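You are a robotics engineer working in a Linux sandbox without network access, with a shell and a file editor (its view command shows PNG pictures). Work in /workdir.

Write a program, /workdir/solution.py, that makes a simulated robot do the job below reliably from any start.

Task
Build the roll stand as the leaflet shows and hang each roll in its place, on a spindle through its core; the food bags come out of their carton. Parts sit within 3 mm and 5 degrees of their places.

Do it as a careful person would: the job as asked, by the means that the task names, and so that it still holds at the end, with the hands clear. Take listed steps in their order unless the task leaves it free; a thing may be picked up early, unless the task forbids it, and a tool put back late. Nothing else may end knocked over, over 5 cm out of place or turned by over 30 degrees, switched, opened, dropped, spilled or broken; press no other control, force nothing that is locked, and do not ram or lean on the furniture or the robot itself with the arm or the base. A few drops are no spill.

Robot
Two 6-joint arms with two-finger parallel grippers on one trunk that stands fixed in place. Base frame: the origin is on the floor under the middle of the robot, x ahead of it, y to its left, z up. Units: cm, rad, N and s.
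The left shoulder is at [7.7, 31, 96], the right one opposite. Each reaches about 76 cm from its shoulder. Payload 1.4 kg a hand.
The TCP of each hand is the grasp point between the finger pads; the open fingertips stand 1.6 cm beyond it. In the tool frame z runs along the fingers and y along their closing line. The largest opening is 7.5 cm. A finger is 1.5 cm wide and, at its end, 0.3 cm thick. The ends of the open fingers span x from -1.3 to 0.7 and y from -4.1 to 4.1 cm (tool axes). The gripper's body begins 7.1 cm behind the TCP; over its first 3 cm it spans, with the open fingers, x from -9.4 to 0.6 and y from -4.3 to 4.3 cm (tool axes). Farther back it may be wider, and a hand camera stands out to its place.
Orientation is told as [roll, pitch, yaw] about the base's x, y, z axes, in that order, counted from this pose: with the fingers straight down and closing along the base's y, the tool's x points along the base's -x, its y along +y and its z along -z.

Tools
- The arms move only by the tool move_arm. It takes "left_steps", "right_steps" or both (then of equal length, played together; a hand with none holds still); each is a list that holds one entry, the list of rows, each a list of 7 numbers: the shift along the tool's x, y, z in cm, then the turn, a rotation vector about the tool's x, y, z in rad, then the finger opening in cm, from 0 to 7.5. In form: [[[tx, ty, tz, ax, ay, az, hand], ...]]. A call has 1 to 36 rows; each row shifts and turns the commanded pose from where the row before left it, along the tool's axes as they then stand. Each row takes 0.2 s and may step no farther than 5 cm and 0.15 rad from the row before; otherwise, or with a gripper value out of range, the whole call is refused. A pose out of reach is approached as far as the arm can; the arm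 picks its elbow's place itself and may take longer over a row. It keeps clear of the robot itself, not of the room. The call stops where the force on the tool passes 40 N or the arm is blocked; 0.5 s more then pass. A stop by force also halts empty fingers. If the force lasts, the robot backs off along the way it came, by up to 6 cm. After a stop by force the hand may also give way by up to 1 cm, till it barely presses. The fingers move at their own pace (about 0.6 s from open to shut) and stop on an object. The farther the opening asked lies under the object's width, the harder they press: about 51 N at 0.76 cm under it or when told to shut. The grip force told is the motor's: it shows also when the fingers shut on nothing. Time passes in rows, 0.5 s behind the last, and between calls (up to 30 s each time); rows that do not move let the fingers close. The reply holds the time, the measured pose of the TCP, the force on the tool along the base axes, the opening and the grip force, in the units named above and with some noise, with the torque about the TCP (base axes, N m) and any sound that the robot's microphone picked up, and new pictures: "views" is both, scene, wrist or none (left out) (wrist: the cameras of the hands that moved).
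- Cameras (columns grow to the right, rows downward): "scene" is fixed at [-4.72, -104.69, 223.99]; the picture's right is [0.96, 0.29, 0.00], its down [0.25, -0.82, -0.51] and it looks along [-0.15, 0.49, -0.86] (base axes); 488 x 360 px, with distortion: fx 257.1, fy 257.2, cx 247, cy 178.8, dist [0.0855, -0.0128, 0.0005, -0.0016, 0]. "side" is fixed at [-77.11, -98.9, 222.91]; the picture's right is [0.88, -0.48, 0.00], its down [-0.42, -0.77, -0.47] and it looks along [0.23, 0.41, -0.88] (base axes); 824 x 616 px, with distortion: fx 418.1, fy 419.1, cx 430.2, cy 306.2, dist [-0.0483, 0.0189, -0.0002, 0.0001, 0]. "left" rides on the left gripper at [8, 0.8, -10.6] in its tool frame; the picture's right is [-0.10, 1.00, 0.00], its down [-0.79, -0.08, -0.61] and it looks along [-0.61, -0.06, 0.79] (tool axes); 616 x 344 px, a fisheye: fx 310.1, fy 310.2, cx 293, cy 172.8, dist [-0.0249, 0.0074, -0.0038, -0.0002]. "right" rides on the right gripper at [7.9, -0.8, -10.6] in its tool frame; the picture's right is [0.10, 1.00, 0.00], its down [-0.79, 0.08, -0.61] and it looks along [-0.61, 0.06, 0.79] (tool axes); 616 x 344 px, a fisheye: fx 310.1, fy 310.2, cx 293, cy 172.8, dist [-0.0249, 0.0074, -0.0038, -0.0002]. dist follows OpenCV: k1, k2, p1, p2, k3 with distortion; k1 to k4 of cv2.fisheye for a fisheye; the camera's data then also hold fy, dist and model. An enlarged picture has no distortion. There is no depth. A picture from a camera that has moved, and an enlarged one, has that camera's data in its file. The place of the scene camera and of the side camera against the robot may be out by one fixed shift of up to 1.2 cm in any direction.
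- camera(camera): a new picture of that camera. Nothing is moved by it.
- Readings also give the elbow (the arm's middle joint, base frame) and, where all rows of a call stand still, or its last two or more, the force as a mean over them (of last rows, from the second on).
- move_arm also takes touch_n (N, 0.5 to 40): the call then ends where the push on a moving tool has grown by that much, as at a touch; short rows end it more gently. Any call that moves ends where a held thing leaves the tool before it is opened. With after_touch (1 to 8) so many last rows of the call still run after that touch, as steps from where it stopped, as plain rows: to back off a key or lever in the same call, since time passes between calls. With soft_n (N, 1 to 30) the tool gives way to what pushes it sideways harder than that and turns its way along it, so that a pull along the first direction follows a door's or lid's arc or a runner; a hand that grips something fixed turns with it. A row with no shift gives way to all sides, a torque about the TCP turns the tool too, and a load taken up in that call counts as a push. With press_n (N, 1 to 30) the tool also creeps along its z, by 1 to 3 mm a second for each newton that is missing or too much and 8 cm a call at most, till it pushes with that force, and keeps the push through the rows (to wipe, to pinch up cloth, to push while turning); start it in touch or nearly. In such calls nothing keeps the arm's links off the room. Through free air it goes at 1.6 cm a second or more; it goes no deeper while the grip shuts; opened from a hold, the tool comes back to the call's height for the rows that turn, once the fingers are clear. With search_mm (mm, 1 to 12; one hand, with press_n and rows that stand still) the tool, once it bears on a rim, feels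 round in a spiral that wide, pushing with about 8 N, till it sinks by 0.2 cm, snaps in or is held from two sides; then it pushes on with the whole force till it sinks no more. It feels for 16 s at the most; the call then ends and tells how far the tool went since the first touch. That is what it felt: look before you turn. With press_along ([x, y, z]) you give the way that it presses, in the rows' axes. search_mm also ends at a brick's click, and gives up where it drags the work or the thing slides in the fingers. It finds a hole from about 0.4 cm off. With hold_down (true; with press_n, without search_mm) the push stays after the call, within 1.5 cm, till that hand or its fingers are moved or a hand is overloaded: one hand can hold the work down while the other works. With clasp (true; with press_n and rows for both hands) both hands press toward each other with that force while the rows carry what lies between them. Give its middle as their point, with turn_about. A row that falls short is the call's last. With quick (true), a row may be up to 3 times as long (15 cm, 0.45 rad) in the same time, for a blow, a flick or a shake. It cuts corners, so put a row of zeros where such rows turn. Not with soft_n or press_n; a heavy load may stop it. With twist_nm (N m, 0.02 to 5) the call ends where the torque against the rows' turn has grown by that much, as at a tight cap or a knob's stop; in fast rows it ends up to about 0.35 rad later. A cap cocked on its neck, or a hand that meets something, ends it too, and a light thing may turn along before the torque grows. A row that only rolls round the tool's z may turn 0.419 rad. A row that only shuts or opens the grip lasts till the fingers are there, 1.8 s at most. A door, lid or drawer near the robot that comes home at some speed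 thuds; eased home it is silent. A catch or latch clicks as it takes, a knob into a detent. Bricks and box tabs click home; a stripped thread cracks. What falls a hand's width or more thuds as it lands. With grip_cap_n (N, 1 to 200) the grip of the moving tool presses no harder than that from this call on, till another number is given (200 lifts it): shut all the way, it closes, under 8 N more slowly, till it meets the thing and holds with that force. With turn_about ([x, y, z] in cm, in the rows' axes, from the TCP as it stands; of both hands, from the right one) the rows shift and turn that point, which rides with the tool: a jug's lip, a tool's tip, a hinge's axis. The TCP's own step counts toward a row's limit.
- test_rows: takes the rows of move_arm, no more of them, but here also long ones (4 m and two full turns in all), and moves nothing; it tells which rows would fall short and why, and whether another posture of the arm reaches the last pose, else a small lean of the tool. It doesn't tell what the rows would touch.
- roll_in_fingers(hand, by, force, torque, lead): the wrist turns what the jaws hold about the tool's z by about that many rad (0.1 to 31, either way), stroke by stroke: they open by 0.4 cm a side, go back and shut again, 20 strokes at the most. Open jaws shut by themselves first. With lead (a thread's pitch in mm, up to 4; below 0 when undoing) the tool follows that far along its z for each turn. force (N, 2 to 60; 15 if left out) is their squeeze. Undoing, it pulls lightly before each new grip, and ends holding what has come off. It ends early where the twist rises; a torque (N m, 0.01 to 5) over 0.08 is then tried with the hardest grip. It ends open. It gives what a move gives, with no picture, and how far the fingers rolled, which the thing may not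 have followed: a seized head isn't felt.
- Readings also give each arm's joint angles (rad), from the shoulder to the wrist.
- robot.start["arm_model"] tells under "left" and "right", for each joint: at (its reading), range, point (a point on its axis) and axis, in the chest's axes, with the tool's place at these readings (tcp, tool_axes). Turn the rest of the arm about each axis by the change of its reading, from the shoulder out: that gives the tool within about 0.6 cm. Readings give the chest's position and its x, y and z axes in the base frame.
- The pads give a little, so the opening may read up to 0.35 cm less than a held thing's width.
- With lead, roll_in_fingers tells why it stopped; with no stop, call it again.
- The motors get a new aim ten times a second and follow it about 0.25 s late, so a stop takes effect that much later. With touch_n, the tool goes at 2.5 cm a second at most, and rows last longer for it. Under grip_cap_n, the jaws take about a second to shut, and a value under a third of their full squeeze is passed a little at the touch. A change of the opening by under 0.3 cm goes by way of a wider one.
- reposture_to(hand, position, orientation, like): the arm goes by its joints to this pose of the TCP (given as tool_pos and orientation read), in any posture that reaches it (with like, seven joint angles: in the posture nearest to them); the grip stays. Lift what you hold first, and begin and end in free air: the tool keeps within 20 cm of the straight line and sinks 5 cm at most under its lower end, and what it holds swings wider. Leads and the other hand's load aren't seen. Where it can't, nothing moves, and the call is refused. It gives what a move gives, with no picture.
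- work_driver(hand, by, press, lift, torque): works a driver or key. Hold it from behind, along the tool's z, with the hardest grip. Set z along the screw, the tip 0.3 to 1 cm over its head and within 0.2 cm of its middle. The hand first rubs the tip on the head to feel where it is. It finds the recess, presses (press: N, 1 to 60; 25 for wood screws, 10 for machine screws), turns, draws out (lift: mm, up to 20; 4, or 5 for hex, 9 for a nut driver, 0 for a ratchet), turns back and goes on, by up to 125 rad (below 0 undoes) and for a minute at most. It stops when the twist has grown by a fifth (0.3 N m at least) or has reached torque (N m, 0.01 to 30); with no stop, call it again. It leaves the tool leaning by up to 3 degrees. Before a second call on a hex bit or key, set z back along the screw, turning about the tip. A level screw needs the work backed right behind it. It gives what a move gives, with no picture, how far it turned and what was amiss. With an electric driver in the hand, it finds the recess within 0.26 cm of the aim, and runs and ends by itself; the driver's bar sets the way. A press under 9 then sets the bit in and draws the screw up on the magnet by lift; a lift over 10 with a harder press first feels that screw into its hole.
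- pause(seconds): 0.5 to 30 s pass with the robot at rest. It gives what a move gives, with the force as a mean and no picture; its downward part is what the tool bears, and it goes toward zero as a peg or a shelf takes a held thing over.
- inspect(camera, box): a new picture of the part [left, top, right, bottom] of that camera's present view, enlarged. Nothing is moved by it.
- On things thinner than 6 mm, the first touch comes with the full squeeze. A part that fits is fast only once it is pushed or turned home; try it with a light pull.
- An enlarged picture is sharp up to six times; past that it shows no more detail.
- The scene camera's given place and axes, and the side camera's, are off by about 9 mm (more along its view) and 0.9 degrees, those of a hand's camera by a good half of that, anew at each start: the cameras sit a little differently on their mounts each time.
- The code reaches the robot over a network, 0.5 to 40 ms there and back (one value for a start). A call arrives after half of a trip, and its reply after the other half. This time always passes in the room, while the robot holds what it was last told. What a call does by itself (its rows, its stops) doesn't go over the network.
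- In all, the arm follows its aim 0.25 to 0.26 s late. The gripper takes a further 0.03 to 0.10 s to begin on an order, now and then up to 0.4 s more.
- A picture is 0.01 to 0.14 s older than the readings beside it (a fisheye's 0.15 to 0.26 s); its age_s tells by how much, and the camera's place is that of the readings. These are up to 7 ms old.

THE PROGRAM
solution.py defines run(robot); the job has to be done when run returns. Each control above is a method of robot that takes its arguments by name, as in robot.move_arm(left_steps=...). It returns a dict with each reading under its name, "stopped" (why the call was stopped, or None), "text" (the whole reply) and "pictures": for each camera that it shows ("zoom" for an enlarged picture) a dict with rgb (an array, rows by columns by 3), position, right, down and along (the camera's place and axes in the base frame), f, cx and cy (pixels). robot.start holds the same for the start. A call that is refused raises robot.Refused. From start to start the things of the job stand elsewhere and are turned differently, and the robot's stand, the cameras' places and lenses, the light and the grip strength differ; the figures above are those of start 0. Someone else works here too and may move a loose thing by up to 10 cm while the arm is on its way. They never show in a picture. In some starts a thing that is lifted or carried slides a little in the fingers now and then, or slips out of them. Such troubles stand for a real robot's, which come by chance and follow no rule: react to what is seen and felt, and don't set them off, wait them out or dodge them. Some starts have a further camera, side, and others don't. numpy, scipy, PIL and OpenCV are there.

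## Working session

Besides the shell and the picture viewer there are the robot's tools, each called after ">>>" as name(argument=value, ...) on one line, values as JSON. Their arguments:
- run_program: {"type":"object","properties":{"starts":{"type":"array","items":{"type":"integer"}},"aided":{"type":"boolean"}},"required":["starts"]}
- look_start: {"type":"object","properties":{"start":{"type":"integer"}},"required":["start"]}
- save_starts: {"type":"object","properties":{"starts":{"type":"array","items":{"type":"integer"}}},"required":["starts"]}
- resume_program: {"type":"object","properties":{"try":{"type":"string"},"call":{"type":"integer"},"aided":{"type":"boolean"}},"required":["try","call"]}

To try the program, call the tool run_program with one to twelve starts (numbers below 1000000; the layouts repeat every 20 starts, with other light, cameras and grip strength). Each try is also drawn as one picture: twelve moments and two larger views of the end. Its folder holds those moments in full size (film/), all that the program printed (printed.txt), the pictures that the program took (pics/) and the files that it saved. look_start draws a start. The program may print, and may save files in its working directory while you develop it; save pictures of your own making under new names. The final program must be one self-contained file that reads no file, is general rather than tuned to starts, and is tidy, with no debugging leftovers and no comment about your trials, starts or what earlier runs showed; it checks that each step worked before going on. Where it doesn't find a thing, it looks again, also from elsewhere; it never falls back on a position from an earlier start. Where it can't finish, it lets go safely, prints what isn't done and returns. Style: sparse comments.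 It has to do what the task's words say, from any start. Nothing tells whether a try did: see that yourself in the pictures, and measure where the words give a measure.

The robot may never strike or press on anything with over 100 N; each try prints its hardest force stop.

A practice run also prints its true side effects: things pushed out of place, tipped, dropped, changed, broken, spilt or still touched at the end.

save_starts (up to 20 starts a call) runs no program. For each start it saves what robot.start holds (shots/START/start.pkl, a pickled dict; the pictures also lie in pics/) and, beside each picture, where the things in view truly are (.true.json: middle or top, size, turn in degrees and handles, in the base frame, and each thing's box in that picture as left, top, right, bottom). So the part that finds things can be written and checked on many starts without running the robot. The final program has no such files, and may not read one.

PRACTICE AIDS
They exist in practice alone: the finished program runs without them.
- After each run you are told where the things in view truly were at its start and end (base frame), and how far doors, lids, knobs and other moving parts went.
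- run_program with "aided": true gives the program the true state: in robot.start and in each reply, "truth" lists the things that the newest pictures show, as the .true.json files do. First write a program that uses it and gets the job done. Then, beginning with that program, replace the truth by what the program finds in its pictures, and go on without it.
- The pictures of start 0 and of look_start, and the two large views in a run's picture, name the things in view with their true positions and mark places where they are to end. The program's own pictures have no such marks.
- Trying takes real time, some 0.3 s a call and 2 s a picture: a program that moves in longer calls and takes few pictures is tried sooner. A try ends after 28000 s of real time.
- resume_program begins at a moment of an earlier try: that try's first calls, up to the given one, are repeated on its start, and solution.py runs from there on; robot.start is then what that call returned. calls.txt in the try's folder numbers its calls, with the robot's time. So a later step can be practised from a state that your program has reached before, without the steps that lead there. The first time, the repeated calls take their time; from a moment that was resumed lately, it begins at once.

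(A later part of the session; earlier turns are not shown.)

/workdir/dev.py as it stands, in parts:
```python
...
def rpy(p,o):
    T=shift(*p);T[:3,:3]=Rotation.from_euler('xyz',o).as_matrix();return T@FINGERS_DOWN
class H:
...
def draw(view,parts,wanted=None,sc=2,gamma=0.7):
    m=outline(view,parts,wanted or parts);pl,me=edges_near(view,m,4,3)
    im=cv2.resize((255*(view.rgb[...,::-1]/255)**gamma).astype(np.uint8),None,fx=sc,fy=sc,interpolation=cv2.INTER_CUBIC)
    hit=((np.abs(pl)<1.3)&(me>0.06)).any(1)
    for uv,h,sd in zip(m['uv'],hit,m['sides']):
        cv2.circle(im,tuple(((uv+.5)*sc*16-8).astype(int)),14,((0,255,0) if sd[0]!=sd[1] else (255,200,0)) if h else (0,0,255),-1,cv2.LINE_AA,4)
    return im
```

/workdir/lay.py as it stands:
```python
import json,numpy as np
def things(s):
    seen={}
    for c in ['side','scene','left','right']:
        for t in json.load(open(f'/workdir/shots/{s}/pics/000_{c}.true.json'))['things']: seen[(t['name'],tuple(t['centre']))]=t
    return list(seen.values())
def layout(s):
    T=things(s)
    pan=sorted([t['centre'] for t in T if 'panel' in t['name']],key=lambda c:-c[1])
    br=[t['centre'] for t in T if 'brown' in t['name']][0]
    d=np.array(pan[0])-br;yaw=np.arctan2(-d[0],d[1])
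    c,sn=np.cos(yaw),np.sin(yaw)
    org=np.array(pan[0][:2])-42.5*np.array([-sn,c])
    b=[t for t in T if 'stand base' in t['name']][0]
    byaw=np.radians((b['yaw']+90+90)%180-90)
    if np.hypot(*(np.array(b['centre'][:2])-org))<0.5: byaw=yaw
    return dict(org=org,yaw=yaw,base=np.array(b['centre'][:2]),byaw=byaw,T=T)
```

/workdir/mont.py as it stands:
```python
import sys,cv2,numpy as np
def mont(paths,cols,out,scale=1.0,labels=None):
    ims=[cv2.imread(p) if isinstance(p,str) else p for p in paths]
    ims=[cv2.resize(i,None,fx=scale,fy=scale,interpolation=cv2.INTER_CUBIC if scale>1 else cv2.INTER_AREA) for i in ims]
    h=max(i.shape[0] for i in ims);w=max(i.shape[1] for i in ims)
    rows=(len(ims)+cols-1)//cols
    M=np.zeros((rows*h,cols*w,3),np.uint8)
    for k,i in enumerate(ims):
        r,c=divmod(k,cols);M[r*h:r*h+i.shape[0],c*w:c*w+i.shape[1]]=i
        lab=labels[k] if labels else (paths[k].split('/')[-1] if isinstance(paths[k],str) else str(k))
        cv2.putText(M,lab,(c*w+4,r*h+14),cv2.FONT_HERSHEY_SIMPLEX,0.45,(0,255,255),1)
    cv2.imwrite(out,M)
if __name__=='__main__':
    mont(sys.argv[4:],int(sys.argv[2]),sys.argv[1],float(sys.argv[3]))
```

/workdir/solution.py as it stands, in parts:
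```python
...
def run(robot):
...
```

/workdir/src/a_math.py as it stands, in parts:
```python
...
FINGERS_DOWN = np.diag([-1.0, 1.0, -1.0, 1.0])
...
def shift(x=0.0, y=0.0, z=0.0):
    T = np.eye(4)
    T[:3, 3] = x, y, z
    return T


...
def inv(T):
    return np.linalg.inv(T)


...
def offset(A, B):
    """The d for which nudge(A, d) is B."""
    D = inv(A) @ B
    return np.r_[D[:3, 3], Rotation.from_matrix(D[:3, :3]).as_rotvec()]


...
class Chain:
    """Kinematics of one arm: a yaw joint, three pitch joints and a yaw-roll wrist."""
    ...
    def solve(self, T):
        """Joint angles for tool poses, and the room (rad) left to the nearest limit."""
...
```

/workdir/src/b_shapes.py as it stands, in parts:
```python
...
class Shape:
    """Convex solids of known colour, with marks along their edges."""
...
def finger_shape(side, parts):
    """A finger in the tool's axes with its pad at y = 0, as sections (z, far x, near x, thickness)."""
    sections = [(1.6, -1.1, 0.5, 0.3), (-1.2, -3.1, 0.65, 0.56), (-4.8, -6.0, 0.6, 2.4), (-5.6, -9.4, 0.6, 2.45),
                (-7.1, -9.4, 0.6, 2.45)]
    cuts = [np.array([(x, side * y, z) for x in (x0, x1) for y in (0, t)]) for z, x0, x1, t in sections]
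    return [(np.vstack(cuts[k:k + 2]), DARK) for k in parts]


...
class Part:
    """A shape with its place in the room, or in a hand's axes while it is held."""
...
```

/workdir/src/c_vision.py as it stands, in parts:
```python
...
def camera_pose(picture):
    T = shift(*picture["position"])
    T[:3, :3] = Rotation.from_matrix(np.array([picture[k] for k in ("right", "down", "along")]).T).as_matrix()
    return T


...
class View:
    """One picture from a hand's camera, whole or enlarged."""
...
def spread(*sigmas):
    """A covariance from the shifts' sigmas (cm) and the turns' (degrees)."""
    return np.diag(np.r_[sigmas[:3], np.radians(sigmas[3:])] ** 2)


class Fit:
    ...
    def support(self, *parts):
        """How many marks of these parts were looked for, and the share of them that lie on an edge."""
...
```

View /workdir/v/a.png

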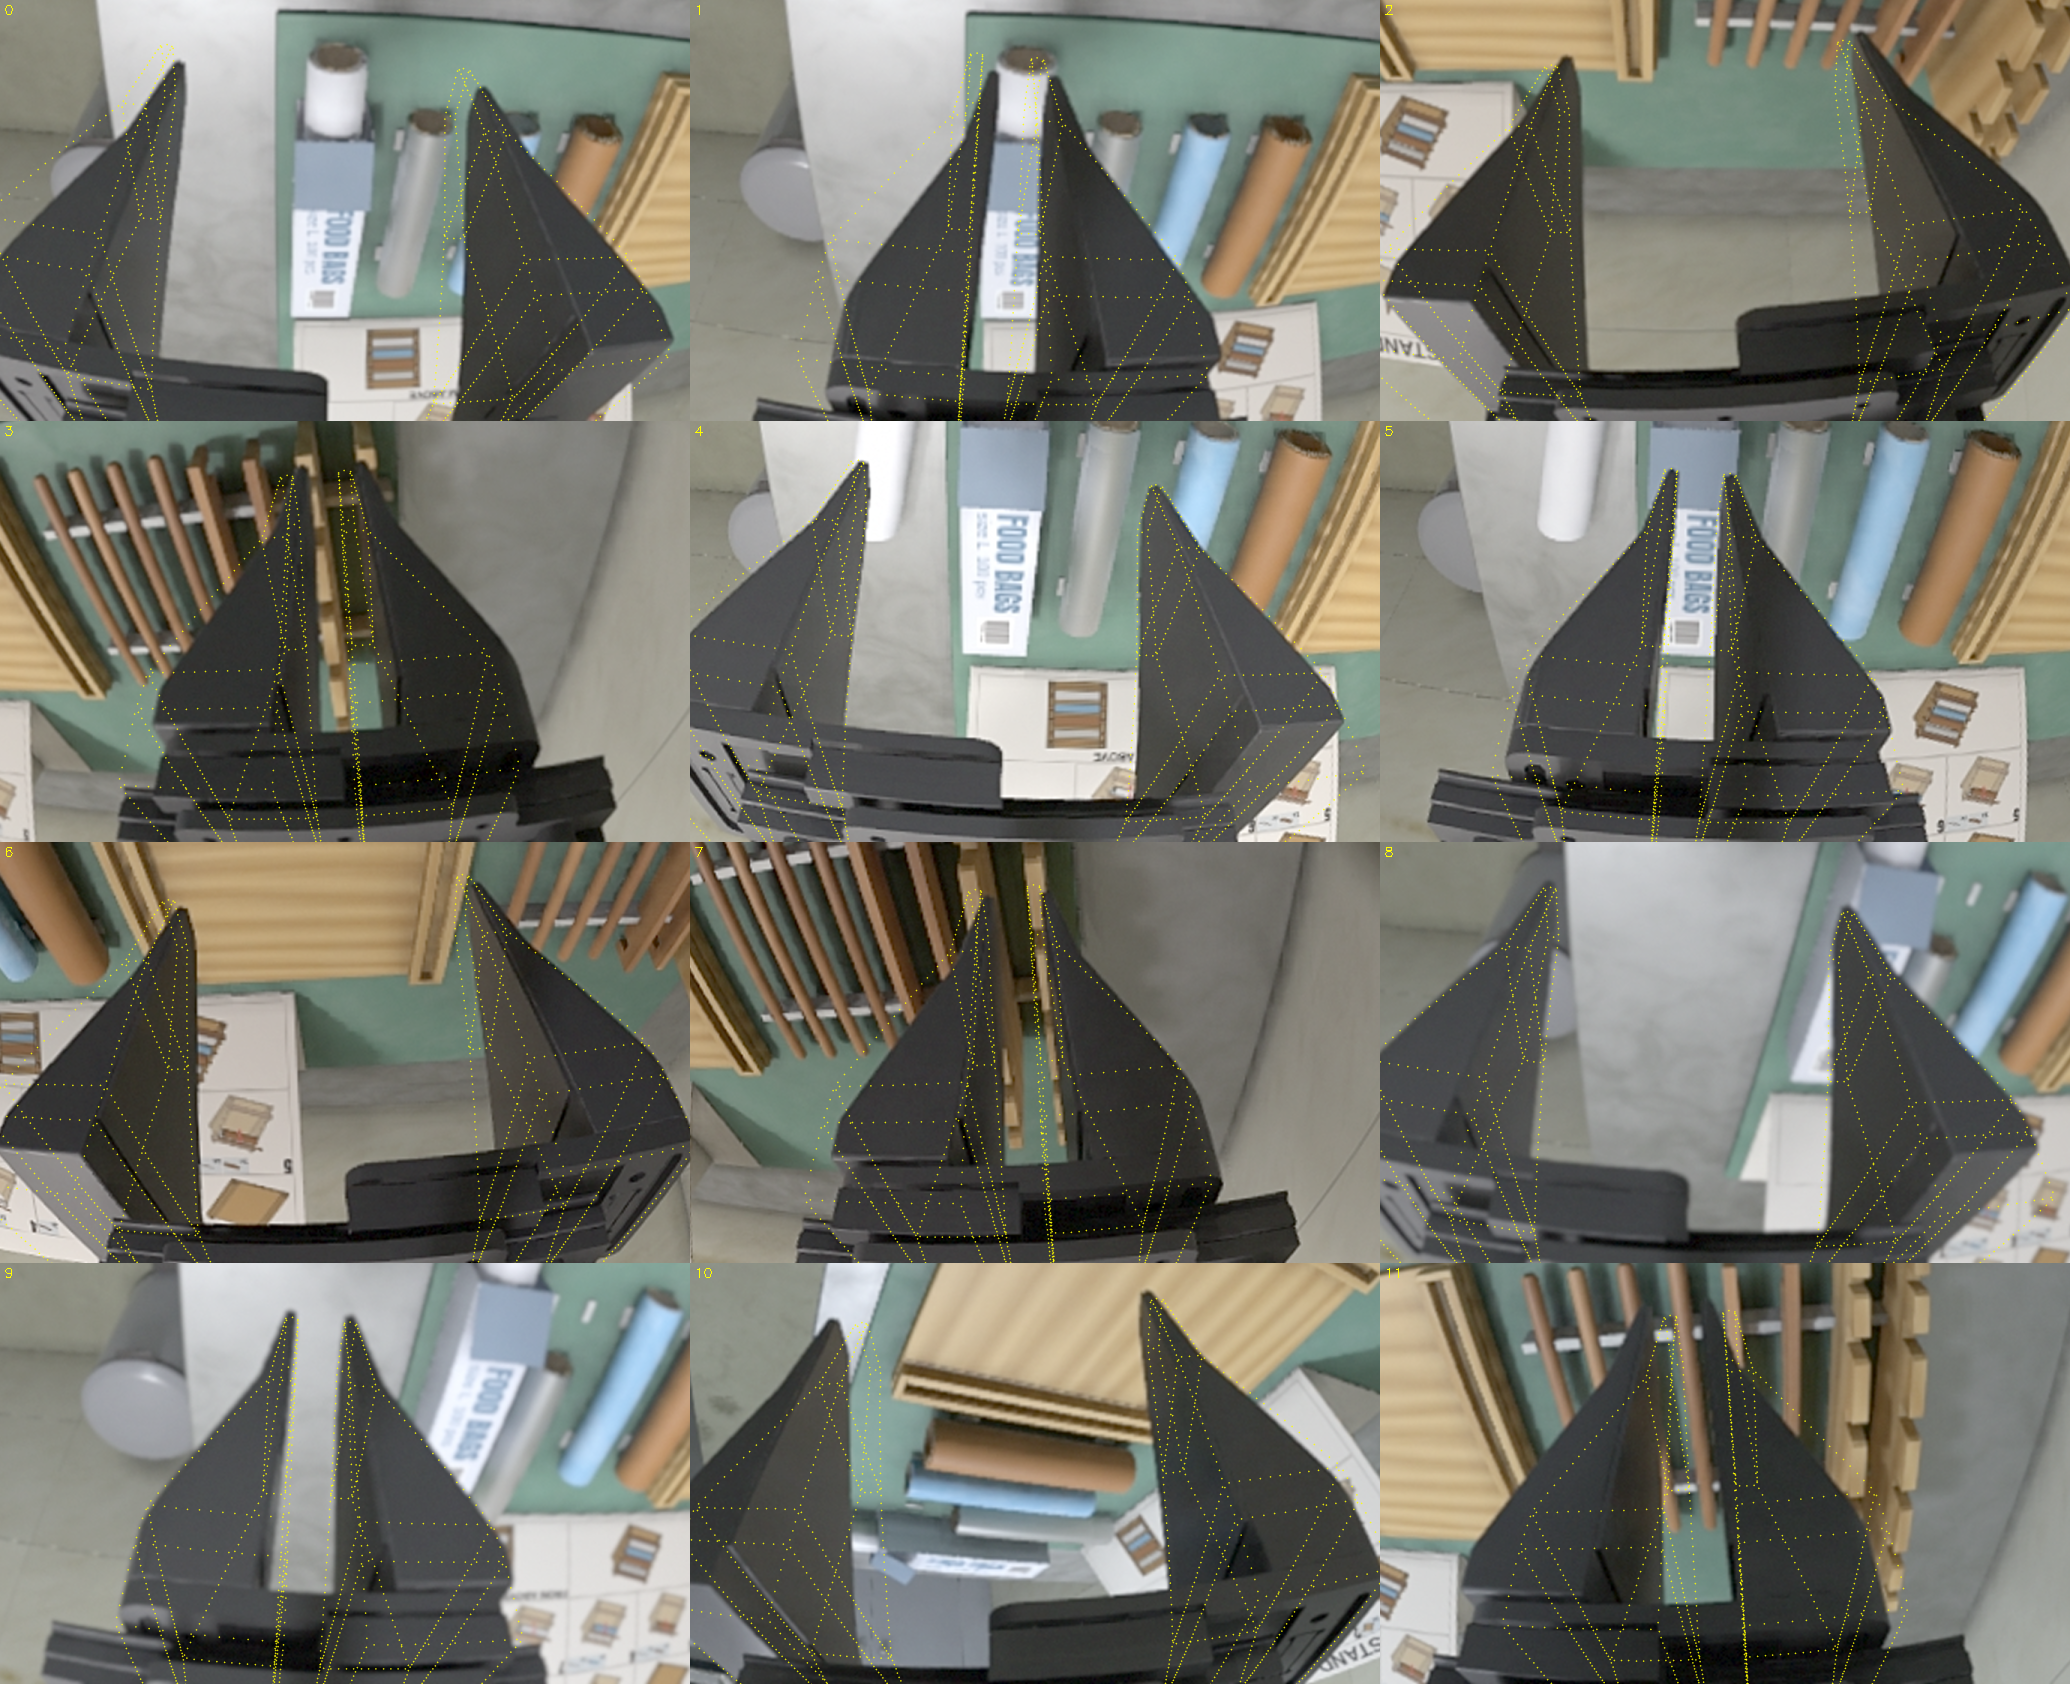

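```bash
cd /workdir && cat > t_f3.py <<'EOF'
from dev import *
ims=[]
TIP={s:Shape(finger_shape(s,[0,1]),spacing=.2) for s in(-1,1)}
allm=[]
for s in (3,4,12):
    L=pickle.load(open(f'runs/008_start{s}/cal.pkl','rb'))['log']
    for ids in ((0,3,4,7,9,11),(1,24,25,27,29,31)):
      R=[]
      for i in ids:
        l=L[i];h=l['h'];T=rpy(l['rd'][h+'_tool_pos'],l['rd'][h+'_orientation']);M=inv(T)@camera_pose(l['pic']);hd=H(np.eye(4),M);w=l['rd'][h+'_width']
        v=View(l['pic'],hd);g=H(np.eye(4),None)
        P=[Part('f',TIP[sd],shift(0,sd*w/2,0),g) for sd in(-1,1)]
        for k in range(2): f=Fit([v],P,P,{g:spread(.35,.35,.35,.4,.4,.4)}).run()
        d=offset(np.eye(4),g.place);print(s,h,w,d[:3],np.degrees(d[3:]),f.support(*P));R.append(d)
        if i in ids[:2]: ims.append(draw(v,P,P,2)[220:,200:1050])
      allm.append(np.median(R,0))
print(np.array(allm),np.mean(allm,0))
mont(ims,3,'v/a.png',.8)
EOF
python3 t_f3.py
```

```text
3 right 7.52 [ 0.08  0.48 -1.32] [-0.58  0.1   0.65] (301, 0.4805605786618445)
3 right 1.25 [ 0.04  0.42 -0.83] [ 0.58  0.1  -0.8 ] (254, 0.5200386286817963)
3 right 0.0 [-0.52  0.48 -0.34] [0.21 0.2  0.16] (120, 0.46124031007751937)
3 right 7.45 [ 0.06  0.47 -1.38] [-0.55  0.28  0.32] (309, 0.5202261852979556)
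3 right 7.45 [ 0.11  0.45 -1.39] [-0.57  0.32  0.14] (309, 0.4906481078729883)
3 right 7.45 [ 0.13  0.48 -1.37] [-0.67  0.21  0.85] (311, 0.5134083044982699)
3 left 7.51 [ 0.4   0.34 -0.62] [ 0.58  0.36 -0.66] (346, 0.46239447429009967)
3 left 1.2 [ 0.65  0.43 -0.62] [-0.47 -0.02 -0.01] (259, 0.37142857142857144)
3 left 0.0 [ 0.37  0.45 -0.52] [ 0.1  0.1 -0.3] (147, 0.4539170506912442)
3 left 7.5 [ 0.36  0.58 -0.6 ] [0.08 0.83 0.95] (349, 0.49283018867924516)
3 left 7.5 [ 0.4   0.53 -0.8 ] [-0.59 -0.03 -0.4 ] (344, 0.38000000000000006)
3 left 7.5 [ 0.37  0.6  -0.93] [-0.81 -0.31 -0.36] (341, 0.43346303501945527)
4 right 7.52 [ 0.    0.09 -0.28] [-0.15  0.01  0.23] (350, 0.518140589569161)
4 right 1.2 [-0.03  0.06  0.11] [ 0.59  0.29 -1.03] (291, 0.6089613034623218)
4 right 0.02 [-0.31  0.07  0.24] [ 0.14  0.23 -0.08] (157, 0.6005706134094152)
4 right 7.52 [ 0.13 -0.   -0.25] [0.06 0.2  0.09] (347, 0.6191383911551658)
4 right 7.52 [ 0.03 -0.02 -0.23] [-0.04 -0.05  0.11] (353, 0.5870294446515096)
4 right 7.52 [ 0.17 -0.08 -0.78] [ 1.1  -0.26  0.48] (330, 0.39910313901345296)
4 left 7.48 [ 0.19  0.23 -0.94] [ 0.68  0.38 -0.75] (343, 0.5130400934215649)
4 left 1.2 [-0.08  0.3  -0.24] [-0.04  0.31  0.49] (268, 0.3726625111308994)
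4 left 0.0 [-0.34  0.3  -0.15] [-0.24  0.25 -0.04] (152, 0.45784023668639057)
4 left 7.49 [ 0.17  0.31 -1.  ] [0.81 0.93 0.23] (345, 0.49169563538045585)
4 left 7.49 [ 0.15  0.32 -0.9 ] [ 0.24  0.12 -0.77] (344, 0.4492307692307692)
4 left 7.49 [ 0.15  0.35 -0.93] [ 0.82  0.4  -0.03] (341, 0.45743034055727555)
12 right 7.53 [ 0.26 -0.03 -0.48] [ 0.51 -0.56  0.05] (345, 0.5650830436461955)
12 right 1.19 [ 0.43 -0.06 -0.35] [-0.59  0.38 -1.37] (282, 0.5392074198988196)
12 right 0.0 [ 0.18 -0.03 -0.24] [-0.2   0.23  0.07] (145, 0.4695787831513261)
12 right 7.47 [ 0.41  0.12 -0.74] [-0.07  0.41  0.51] (345, 0.5293203883495146)
12 right 7.47 [ 0.38  0.03 -0.76] [-0.46  0.35  0.33] (341, 0.44095723813260096)
12 right 7.47 [ 0.35  0.02 -0.63] [ 0.17  0.21 -0.09] (346, 0.45464982778415614)
12 left 7.49 [-0.32  0.37 -0.33] [0.04 0.49 0.05] (340, 0.30143355288647805)
12 left 1.22 [ 0.14 -0.3  -0.24] [0.58 0.14 0.1 ] (291, 0.32281851700122904)
12 left 0.0 [-0.42 -0.15 -0.53] [-0.07 -0.    0.03] (128, 0.35521582733812945)
12 left 7.49 [ 0.89 -0.31 -1.63] [-0.59  0.38 -0.13] (328, 0.4406430338004946)
12 left 7.49 [ 0.92 -0.35 -1.59] [-0.57  0.54 -0.17] (335, 0.4810636583400483)
12 left 7.49 [ 0.45 -0.76 -0.4 ] [-0.03  0.19  0.13] (355, 0.35682492581602365)
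[[ 0.07  0.48 -1.35 -0.01  0.    0.  ]
 [ 0.38  0.49 -0.62 -0.    0.   -0.01]
 [ 0.02  0.03 -0.24  0.    0.    0.  ]
 [ 0.15  0.31 -0.91  0.01  0.01 -0.  ]
 [ 0.36 -0.01 -0.55 -0.    0.01  0.  ]
 [ 0.3  -0.31 -0.47 -0.    0.01  0.  ]] [ 0.21  0.16 -0.69 -0.    0.    0.  ]
```

View /workdir/v/a.png

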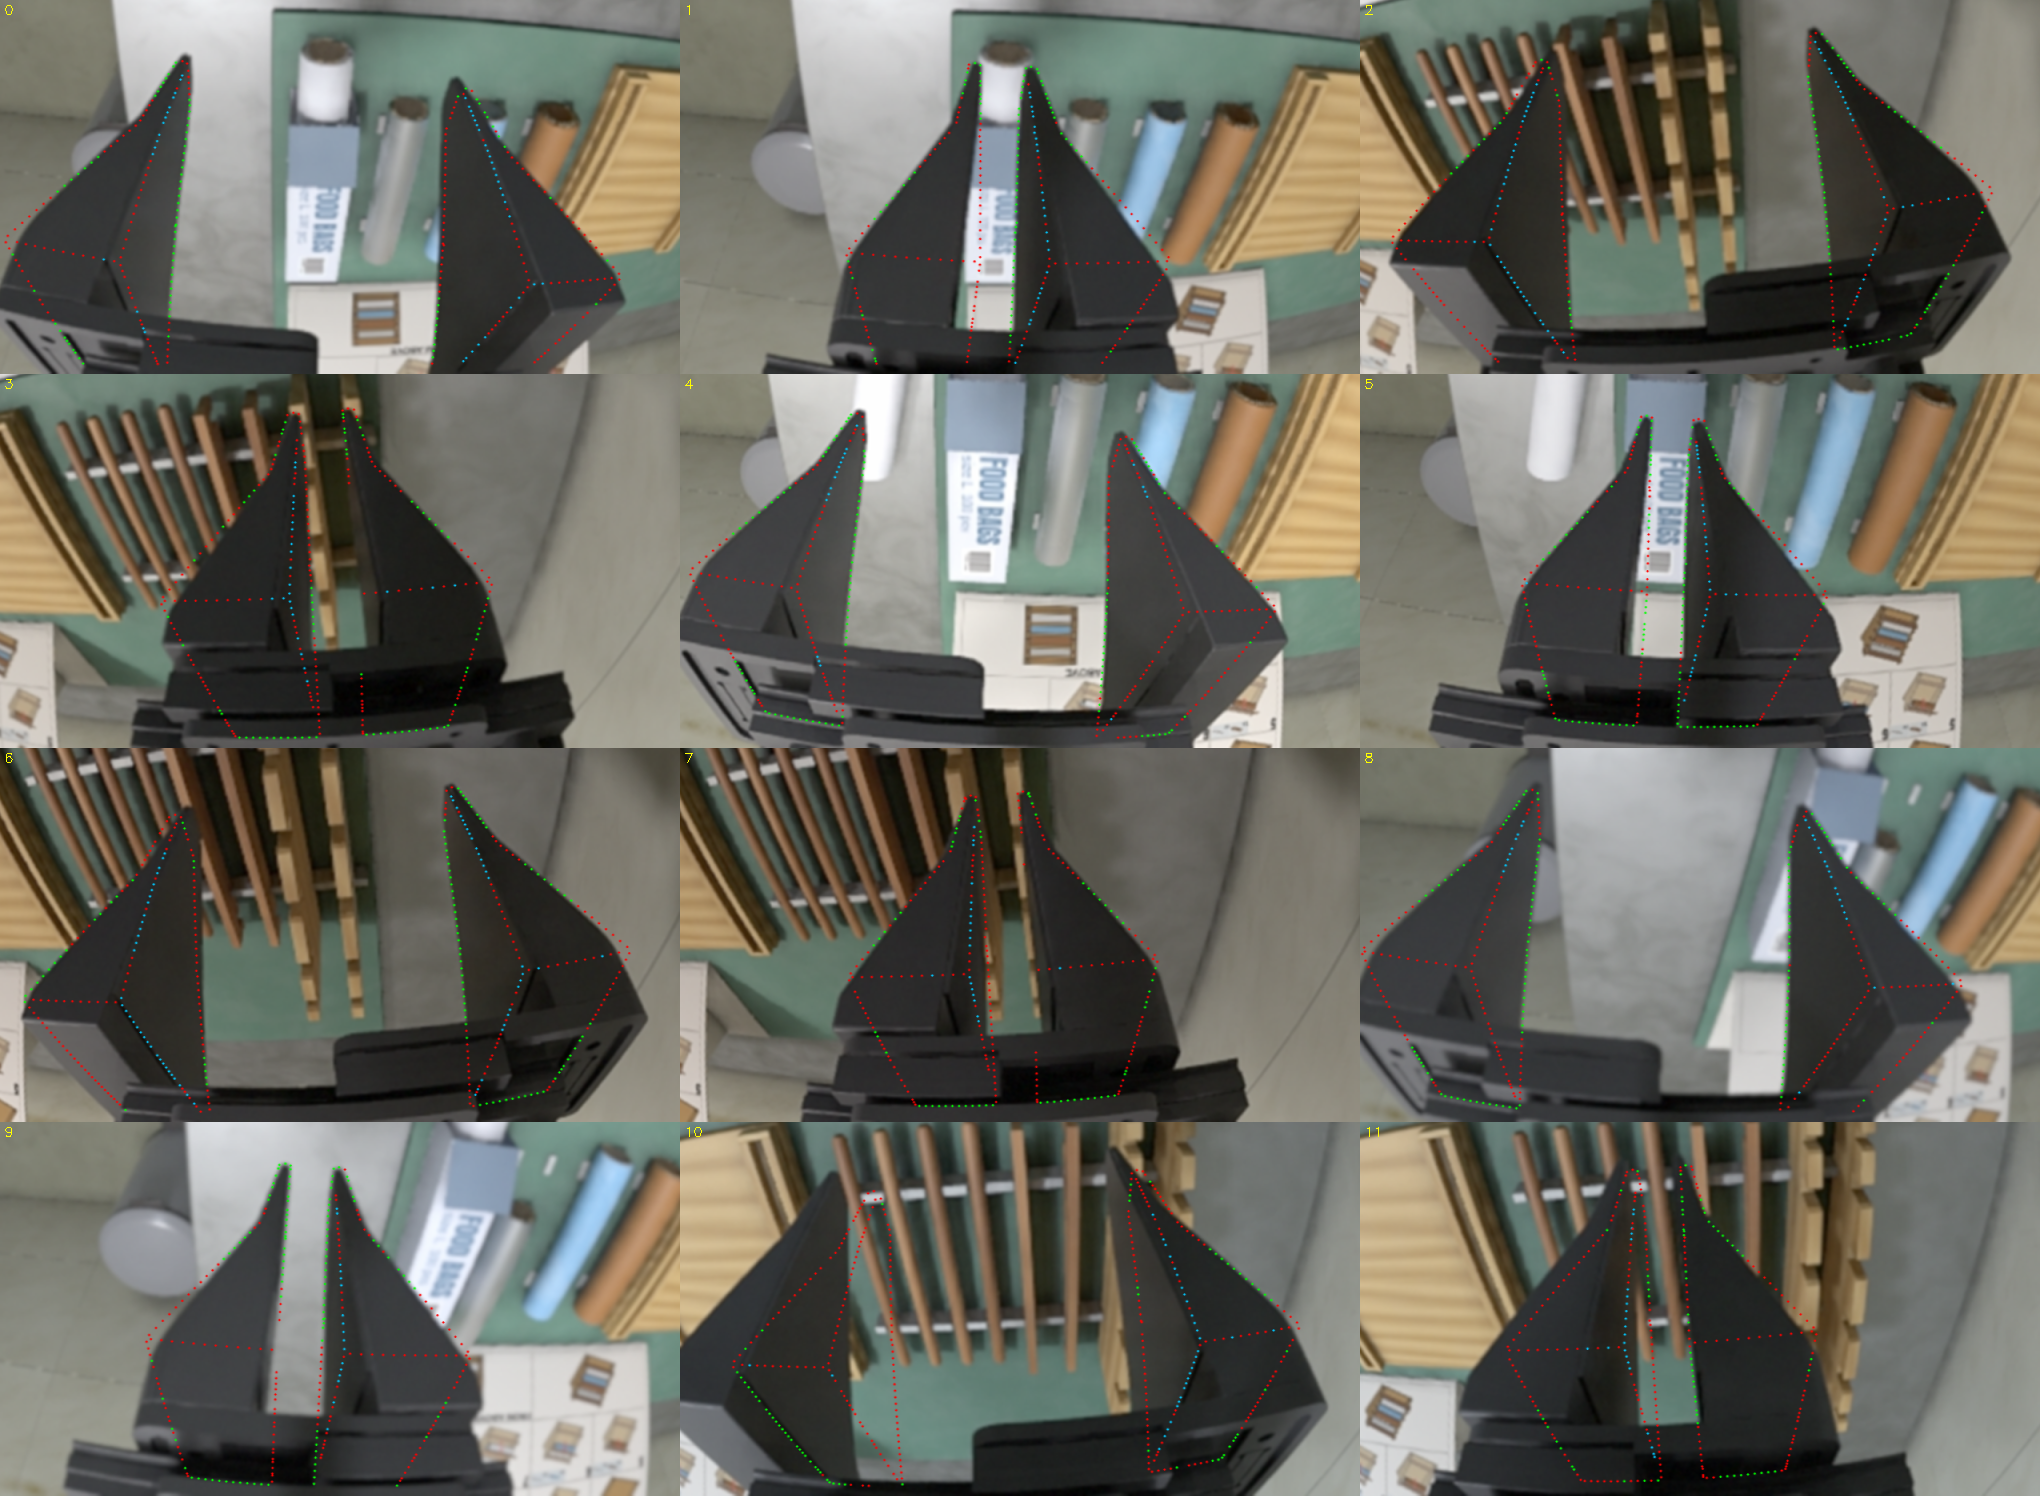

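```bash
cd /workdir && cat src/a_math.py > solution.py && cat >> solution.py <<'EOF'
import pickle
def rpy(p,o):
    T=shift(*p);T[:3,:3]=Rotation.from_euler('xyz',o).as_matrix();return T@FINGERS_DOWN
def run(robot):
    s=robot.start;log=[];probe=[]
    ch={h:Chain(s['arm_model'][h],np.array([0,0,96.])) for h in('left','right')}
    cmd={h:rpy(s[h+'_tool_pos'],s[h+'_orientation']) for h in ch}
    for g in (7.5,4,1):
        r=robot.move_arm(left_steps=[[[0]*6+[g]]*5],right_steps=[[[0]*6+[g]]*5],views='wrist')
        for h in ch:
            z=robot.inspect(camera=h,box=[185,80,405,260])
            log.append(dict(h=h,rd={k:v for k,v in r.items() if k not in('pictures','truth')},pic=r['pictures'][h],zoom=z['pictures']['zoom']))
    rng=np.random.default_rng(int(s['left_tool_pos'][0]*100))
    n=0
    while n<110:
        h='right'
        T=rpy([rng.uniform(8,30),rng.uniform(-55,5),rng.uniform(75,98)],[rng.uniform(-.5,.5),rng.uniform(-.6,.5),rng.choice([0,0,rng.uniform(-1.7,1.7)])])
        if ch[h].solve(T)[1]<0.03: continue
        A=T.copy();A[0,3]=36;A[2,3]=min(T[2,3],92)
        if ch[h].solve(A)[1]<0.03: continue
        rows=[[*map(float,offset(cmd[h],A)),7.5],[*map(float,offset(A,T)),7.5]]
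        r=robot.test_rows(right_steps=[rows]);n+=1
        probe.append(dict(T=T,A=A,r={k:v for k,v in r.items() if k not in('pictures','truth')}))
    pickle.dump(dict(log=log,probe=probe,model=s['arm_model']),open('cal.pkl','wb'))
EOF
```

```text
(no output)
```

>>> run_program(starts=[20,23,26,33])

```text
start 20: the program ran to its end; ended at 6 s after 119 calls; force stops 0; side effects: none; picture: runs/009_start20/film.png
truly, at the start (base frame, cm): roll stand base middle [55.5, 0.2, 76.1], turned -90.0 degrees; slotted side panel middle [55.3, 42.7, 80.9], turned 0.0 degrees; notched tie rail middle [55.3, 35.1, 77.1], turned 0.0 degrees; slotted side panel middle [55.3, 38.9, 80.9], turned 0.0 degrees; notched tie rail middle [55.4, 31.3, 77.1], turned 0.0 degrees; roll spindle middle [55.4, 28.0, 76.5], turned 0.0 degrees; white food bag roll middle [50.2, -40.6, 77.0], turned 0.0 degrees; roll spindle middle [55.4, 24.7, 76.5], turned 0.0 degrees; blue cling film roll middle [55.7, -25.9, 76.5], turned 0.0 degrees; roll spindle middle [55.4, 21.4, 76.5], turned 0.0 degrees; brown baking paper roll middle [55.6, -18.6, 76.9], turned 0.0 degrees; roll spindle middle [55.4, 18.1, 76.5], turned 0.0 degrees; silver foil roll middle [55.7, -33.2, 76.5], turned 0.0 degrees; opened carton middle [56.0, -40.5, 78.3], turned -90.0 degrees
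truly, at the end (base frame, cm): roll stand base middle [55.5, 0.2, 76.1], turned -90.0 degrees; slotted side panel middle [55.3, 42.7, 80.9], turned 0.0 degrees; notched tie rail middle [55.3, 35.1, 77.1], turned 0.0 degrees; slotted side panel middle [55.3, 38.9, 80.9], turned 0.0 degrees; notched tie rail middle [55.4, 31.3, 77.1], turned 0.0 degrees; roll spindle middle [55.4, 28.0, 76.5], turned 0.0 degrees; white food bag roll middle [50.2, -40.6, 77.0], turned 0.0 degrees; roll spindle middle [55.4, 24.7, 76.5], turned 0.0 degrees; blue cling film roll middle [55.7, -25.9, 76.5], turned 0.0 degrees; roll spindle middle [55.4, 21.4, 76.5], turned 0.0 degrees; brown baking paper roll middle [55.6, -18.6, 76.9], turned 0.0 degrees; roll spindle middle [55.4, 18.1, 76.5], turned 0.0 degrees; silver foil roll middle [55.7, -33.2, 76.5], turned 0.0 degrees; opened carton middle [56.0, -40.5, 78.3], turned -90.0 degrees

start 23: the program ran to its end; ended at 7 s after 119 calls; force stops 0; side effects: none; picture: runs/009_start23/film.png
truly, at the start (base frame, cm): roll stand base middle [51.7, 2.3, 76.1], turned -88.0 degrees; slotted side panel middle [49.9, 44.8, 80.9], turned 2.0 degrees; notched tie rail middle [50.2, 37.2, 77.1], turned 2.0 degrees; slotted side panel middle [50.1, 41.0, 80.9], turned 2.0 degrees; notched tie rail middle [50.4, 33.4, 77.1], turned 2.0 degrees; roll spindle middle [50.5, 30.1, 76.5], turned 2.0 degrees; white food bag roll middle [48.0, -38.6, 77.0], turned 2.0 degrees; roll spindle middle [50.7, 26.8, 76.5], turned 2.0 degrees; blue cling film roll middle [52.8, -23.7, 76.5], turned 2.0 degrees; roll spindle middle [50.8, 23.5, 76.5], turned 2.0 degrees; brown baking paper roll middle [52.5, -16.4, 76.9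], turned 2.0 degrees; roll spindle middle [51.0, 20.2, 76.5], turned 2.0 degrees; silver foil roll middle [53.1, -31.0, 76.5], turned 2.0 degrees; opened carton middle [53.7, -38.3, 78.3], turned -88.0 degrees; green parts board middle [62.2, 2.8, 75.1], turned -88.0 degrees
truly, at the end (base frame, cm): roll stand base middle [51.7, 2.3, 76.1], turned -88.0 degrees; slotted side panel middle [49.9, 44.8, 80.9], turned 2.0 degrees; notched tie rail middle [50.2, 37.2, 77.1], turned 2.0 degrees; slotted side panel middle [50.1, 41.0, 80.9], turned 2.0 degrees; notched tie rail middle [50.4, 33.4, 77.1], turned 2.0 degrees; roll spindle middle [50.5, 30.1, 76.5], turned 2.0 degrees; white food bag roll middle [48.0, -38.6, 77.0], turned 2.0 degrees; roll spindle middle [50.7, 26.8, 76.5], turned 2.0 degrees; blue cling film roll middle [52.8, -23.7, 76.5], turned 2.0 degrees; roll spindle middle [50.8, 23.5, 76.5], turned 2.0 degrees; brown baking paper roll middle [52.5, -16.4, 76.9], turned 2.0 degrees; roll spindle middle [51.0, 20.2, 76.5], turned 2.0 degrees; silver foil roll middle [53.1, -31.0, 76.5], turned 2.0 degrees; opened carton middle [53.7, -38.3, 78.3], turned -88.0 degrees; green parts board middle [62.2, 2.8, 75.1], turned -88.0 degrees

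start 26: the program ran to its end; ended at 8 s after 119 calls; force stops 0; side effects: none; picture: runs/009_start26/film.png
truly, at the start (base frame, cm): roll stand base middle [46.1, 8.3, 76.1], turned -90.0 degrees; slotted side panel middle [45.9, 50.8, 80.9], turned 0.0 degrees; notched tie rail middle [46.0, 43.2, 77.1], turned 0.0 degrees; slotted side panel middle [45.9, 47.0, 80.9], turned 0.0 degrees; notched tie rail middle [46.0, 39.4, 77.1], turned 0.0 degrees; roll spindle middle [46.0, 36.1, 76.5], turned 0.0 degrees; white food bag roll middle [35.4, -44.1, 75.5], turned -7.0 degrees; roll spindle middle [46.0, 32.8, 76.5], turned 0.0 degrees; blue cling film roll middle [46.2, -17.8, 76.5], turned 0.0 degrees; roll spindle middle [46.0, 29.5, 76.5], turned 0.0 degrees; brown baking paper roll middle [46.2, -10.5, 76.9], turned 0.0 degrees; roll spindle middle [46.0, 26.2, 76.5], turned 0.0 degrees; silver foil roll middle [46.2, -25.1, 76.5], turned 0.0 degrees; opened carton middle [46.5, -32.4, 78.3], turned -90.0 degrees; green parts board middle [56.6, 8.4, 75.1], turned -90.0 degrees; roll stand leaflet middle [74.5, -13.6, 88.0], turned -90.0 degrees
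truly, at the end (base frame, cm): roll stand base middle [46.1, 8.3, 76.1], turned -90.0 degrees; slotted side panel middle [45.9, 50.8, 80.9], turned 0.0 degrees; notched tie rail middle [46.0, 43.2, 77.1], turned 0.0 degrees; slotted side panel middle [45.9, 47.0, 80.9], turned 0.0 degrees; notched tie rail middle [46.0, 39.4, 77.1], turned 0.0 degrees; roll spindle middle [46.0, 36.1, 76.5], turned 0.0 degrees; white food bag roll middle [35.4, -44.1, 75.5], turned -7.0 degrees; roll spindle middle [46.0, 32.8, 76.5], turned 0.0 degrees; blue cling film roll middle [46.2, -17.8, 76.5], turned 0.0 degrees; roll spindle middle [46.0, 29.5, 76.5], turned 0.0 degrees; brown baking paper roll middle [46.2, -10.5, 76.9], turned 0.0 degrees; roll spindle middle [46.0, 26.2, 76.5], turned 0.0 degrees; silver foil roll middle [46.2, -25.1, 76.5], turned 0.0 degrees; opened carton middle [46.5, -32.4, 78.3], turned -90.0 degrees; green parts board middle [56.6, 8.4, 75.1], turned -90.0 degrees; roll stand leaflet middle [74.5, -13.6, 88.0], turned -90.0 degrees

start 33: the program ran to its end; ended at 5 s after 119 calls; force stops 0; side effects: none; picture: runs/009_start33/film.png
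truly, at the start (base frame, cm): roll stand base middle [52.1, 2.4, 76.1], turned -88.0 degrees; slotted side panel middle [50.3, 44.9, 80.9], turned 2.0 degrees; notched tie rail middle [50.6, 37.3, 77.1], turned 2.0 degrees; slotted side panel middle [50.5, 41.1, 80.9], turned 2.0 degrees; notched tie rail middle [50.8, 33.5, 77.1], turned 2.0 degrees; roll spindle middle [50.9, 30.2, 76.5], turned 2.0 degrees; white food bag roll middle [46.2, -49.8, 75.5], turned 175.0 degrees; roll spindle middle [51.1, 26.9, 76.5], turned 2.0 degrees; blue cling film roll middle [53.2, -23.6, 76.5], turned 2.0 degrees; roll spindle middle [51.2, 23.6, 76.5], turned 2.0 degrees; brown baking paper roll middle [52.9, -16.3, 76.9], turned 2.0 degrees; roll spindle middle [51.3, 20.3, 76.5], turned 2.0 degrees; silver foil roll middle [53.5, -30.9, 76.5], turned 2.0 degrees; opened carton middle [54.0, -38.2, 78.3], turned -88.0 degrees
truly, at the end (base frame, cm): roll stand base middle [52.1, 2.4, 76.1], turned -88.0 degrees; slotted side panel middle [50.3, 44.9, 80.9], turned 2.0 degrees; notched tie rail middle [50.6, 37.3, 77.1], turned 2.0 degrees; slotted side panel middle [50.5, 41.1, 80.9], turned 2.0 degrees; notched tie rail middle [50.8, 33.5, 77.1], turned 2.0 degrees; roll spindle middle [50.9, 30.2, 76.5], turned 2.0 degrees; white food bag roll middle [46.2, -49.8, 75.5], turned 175.0 degrees; roll spindle middle [51.1, 26.9, 76.5], turned 2.0 degrees; blue cling film roll middle [53.2, -23.6, 76.5], turned 2.0 degrees; roll spindle middle [51.2, 23.6, 76.5], turned 2.0 degrees; brown baking paper roll middle [52.9, -16.3, 76.9], turned 2.0 degrees; roll spindle middle [51.3, 20.3, 76.5], turned 2.0 degrees; silver foil roll middle [53.5, -30.9, 76.5], turned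 2.0 degrees; opened carton middle [54.0, -38.2, 78.3], turned -88.0 degrees
```

```bash
cd /workdir && cat > t_p.py <<'EOF'
from dev import *
import collections,re
ims=[];PR=[]
for s in (20,23,26,33):
    C=pickle.load(open(f'runs/009_start{s}/cal.pkl','rb'));PR+=C['probe']
    for l in C['log'][:2]+C['log'][4:5]:
        ims.append((255*(l['zoom']['rgb'][...,::-1]/255)**.6).astype(np.uint8))
mont(ims,4,'v/a.png',.8)
c=collections.Counter(re.sub(r'[-\d.]+','#',p['r']['text']) for p in PR)
for k,v in c.most_common(8): print(v,k)
print([p['r'] for p in PR if 'near' in p['r']['text'] or 'own' in p['r']['text']][:2])
EOF
python3 t_p.py
```

```text
292 every row is in reach
75 right hand would fall short: row # (row #: the arm would meet the robot's body; short by # cm and # rad; no clear posture reaches the last pose from here)
71 right hand would fall short: row # (row #: the arm would meet the robot's body; short by # cm and # rad; no clear posture reaches the last pose from here; it does with the tool turned by [#, #, #] rad about the base axes)
2 right hand would fall short: row # (row #: the arm would meet the robot's body; short by # cm and # rad; another posture of the arm reaches the last pose)
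[]
```

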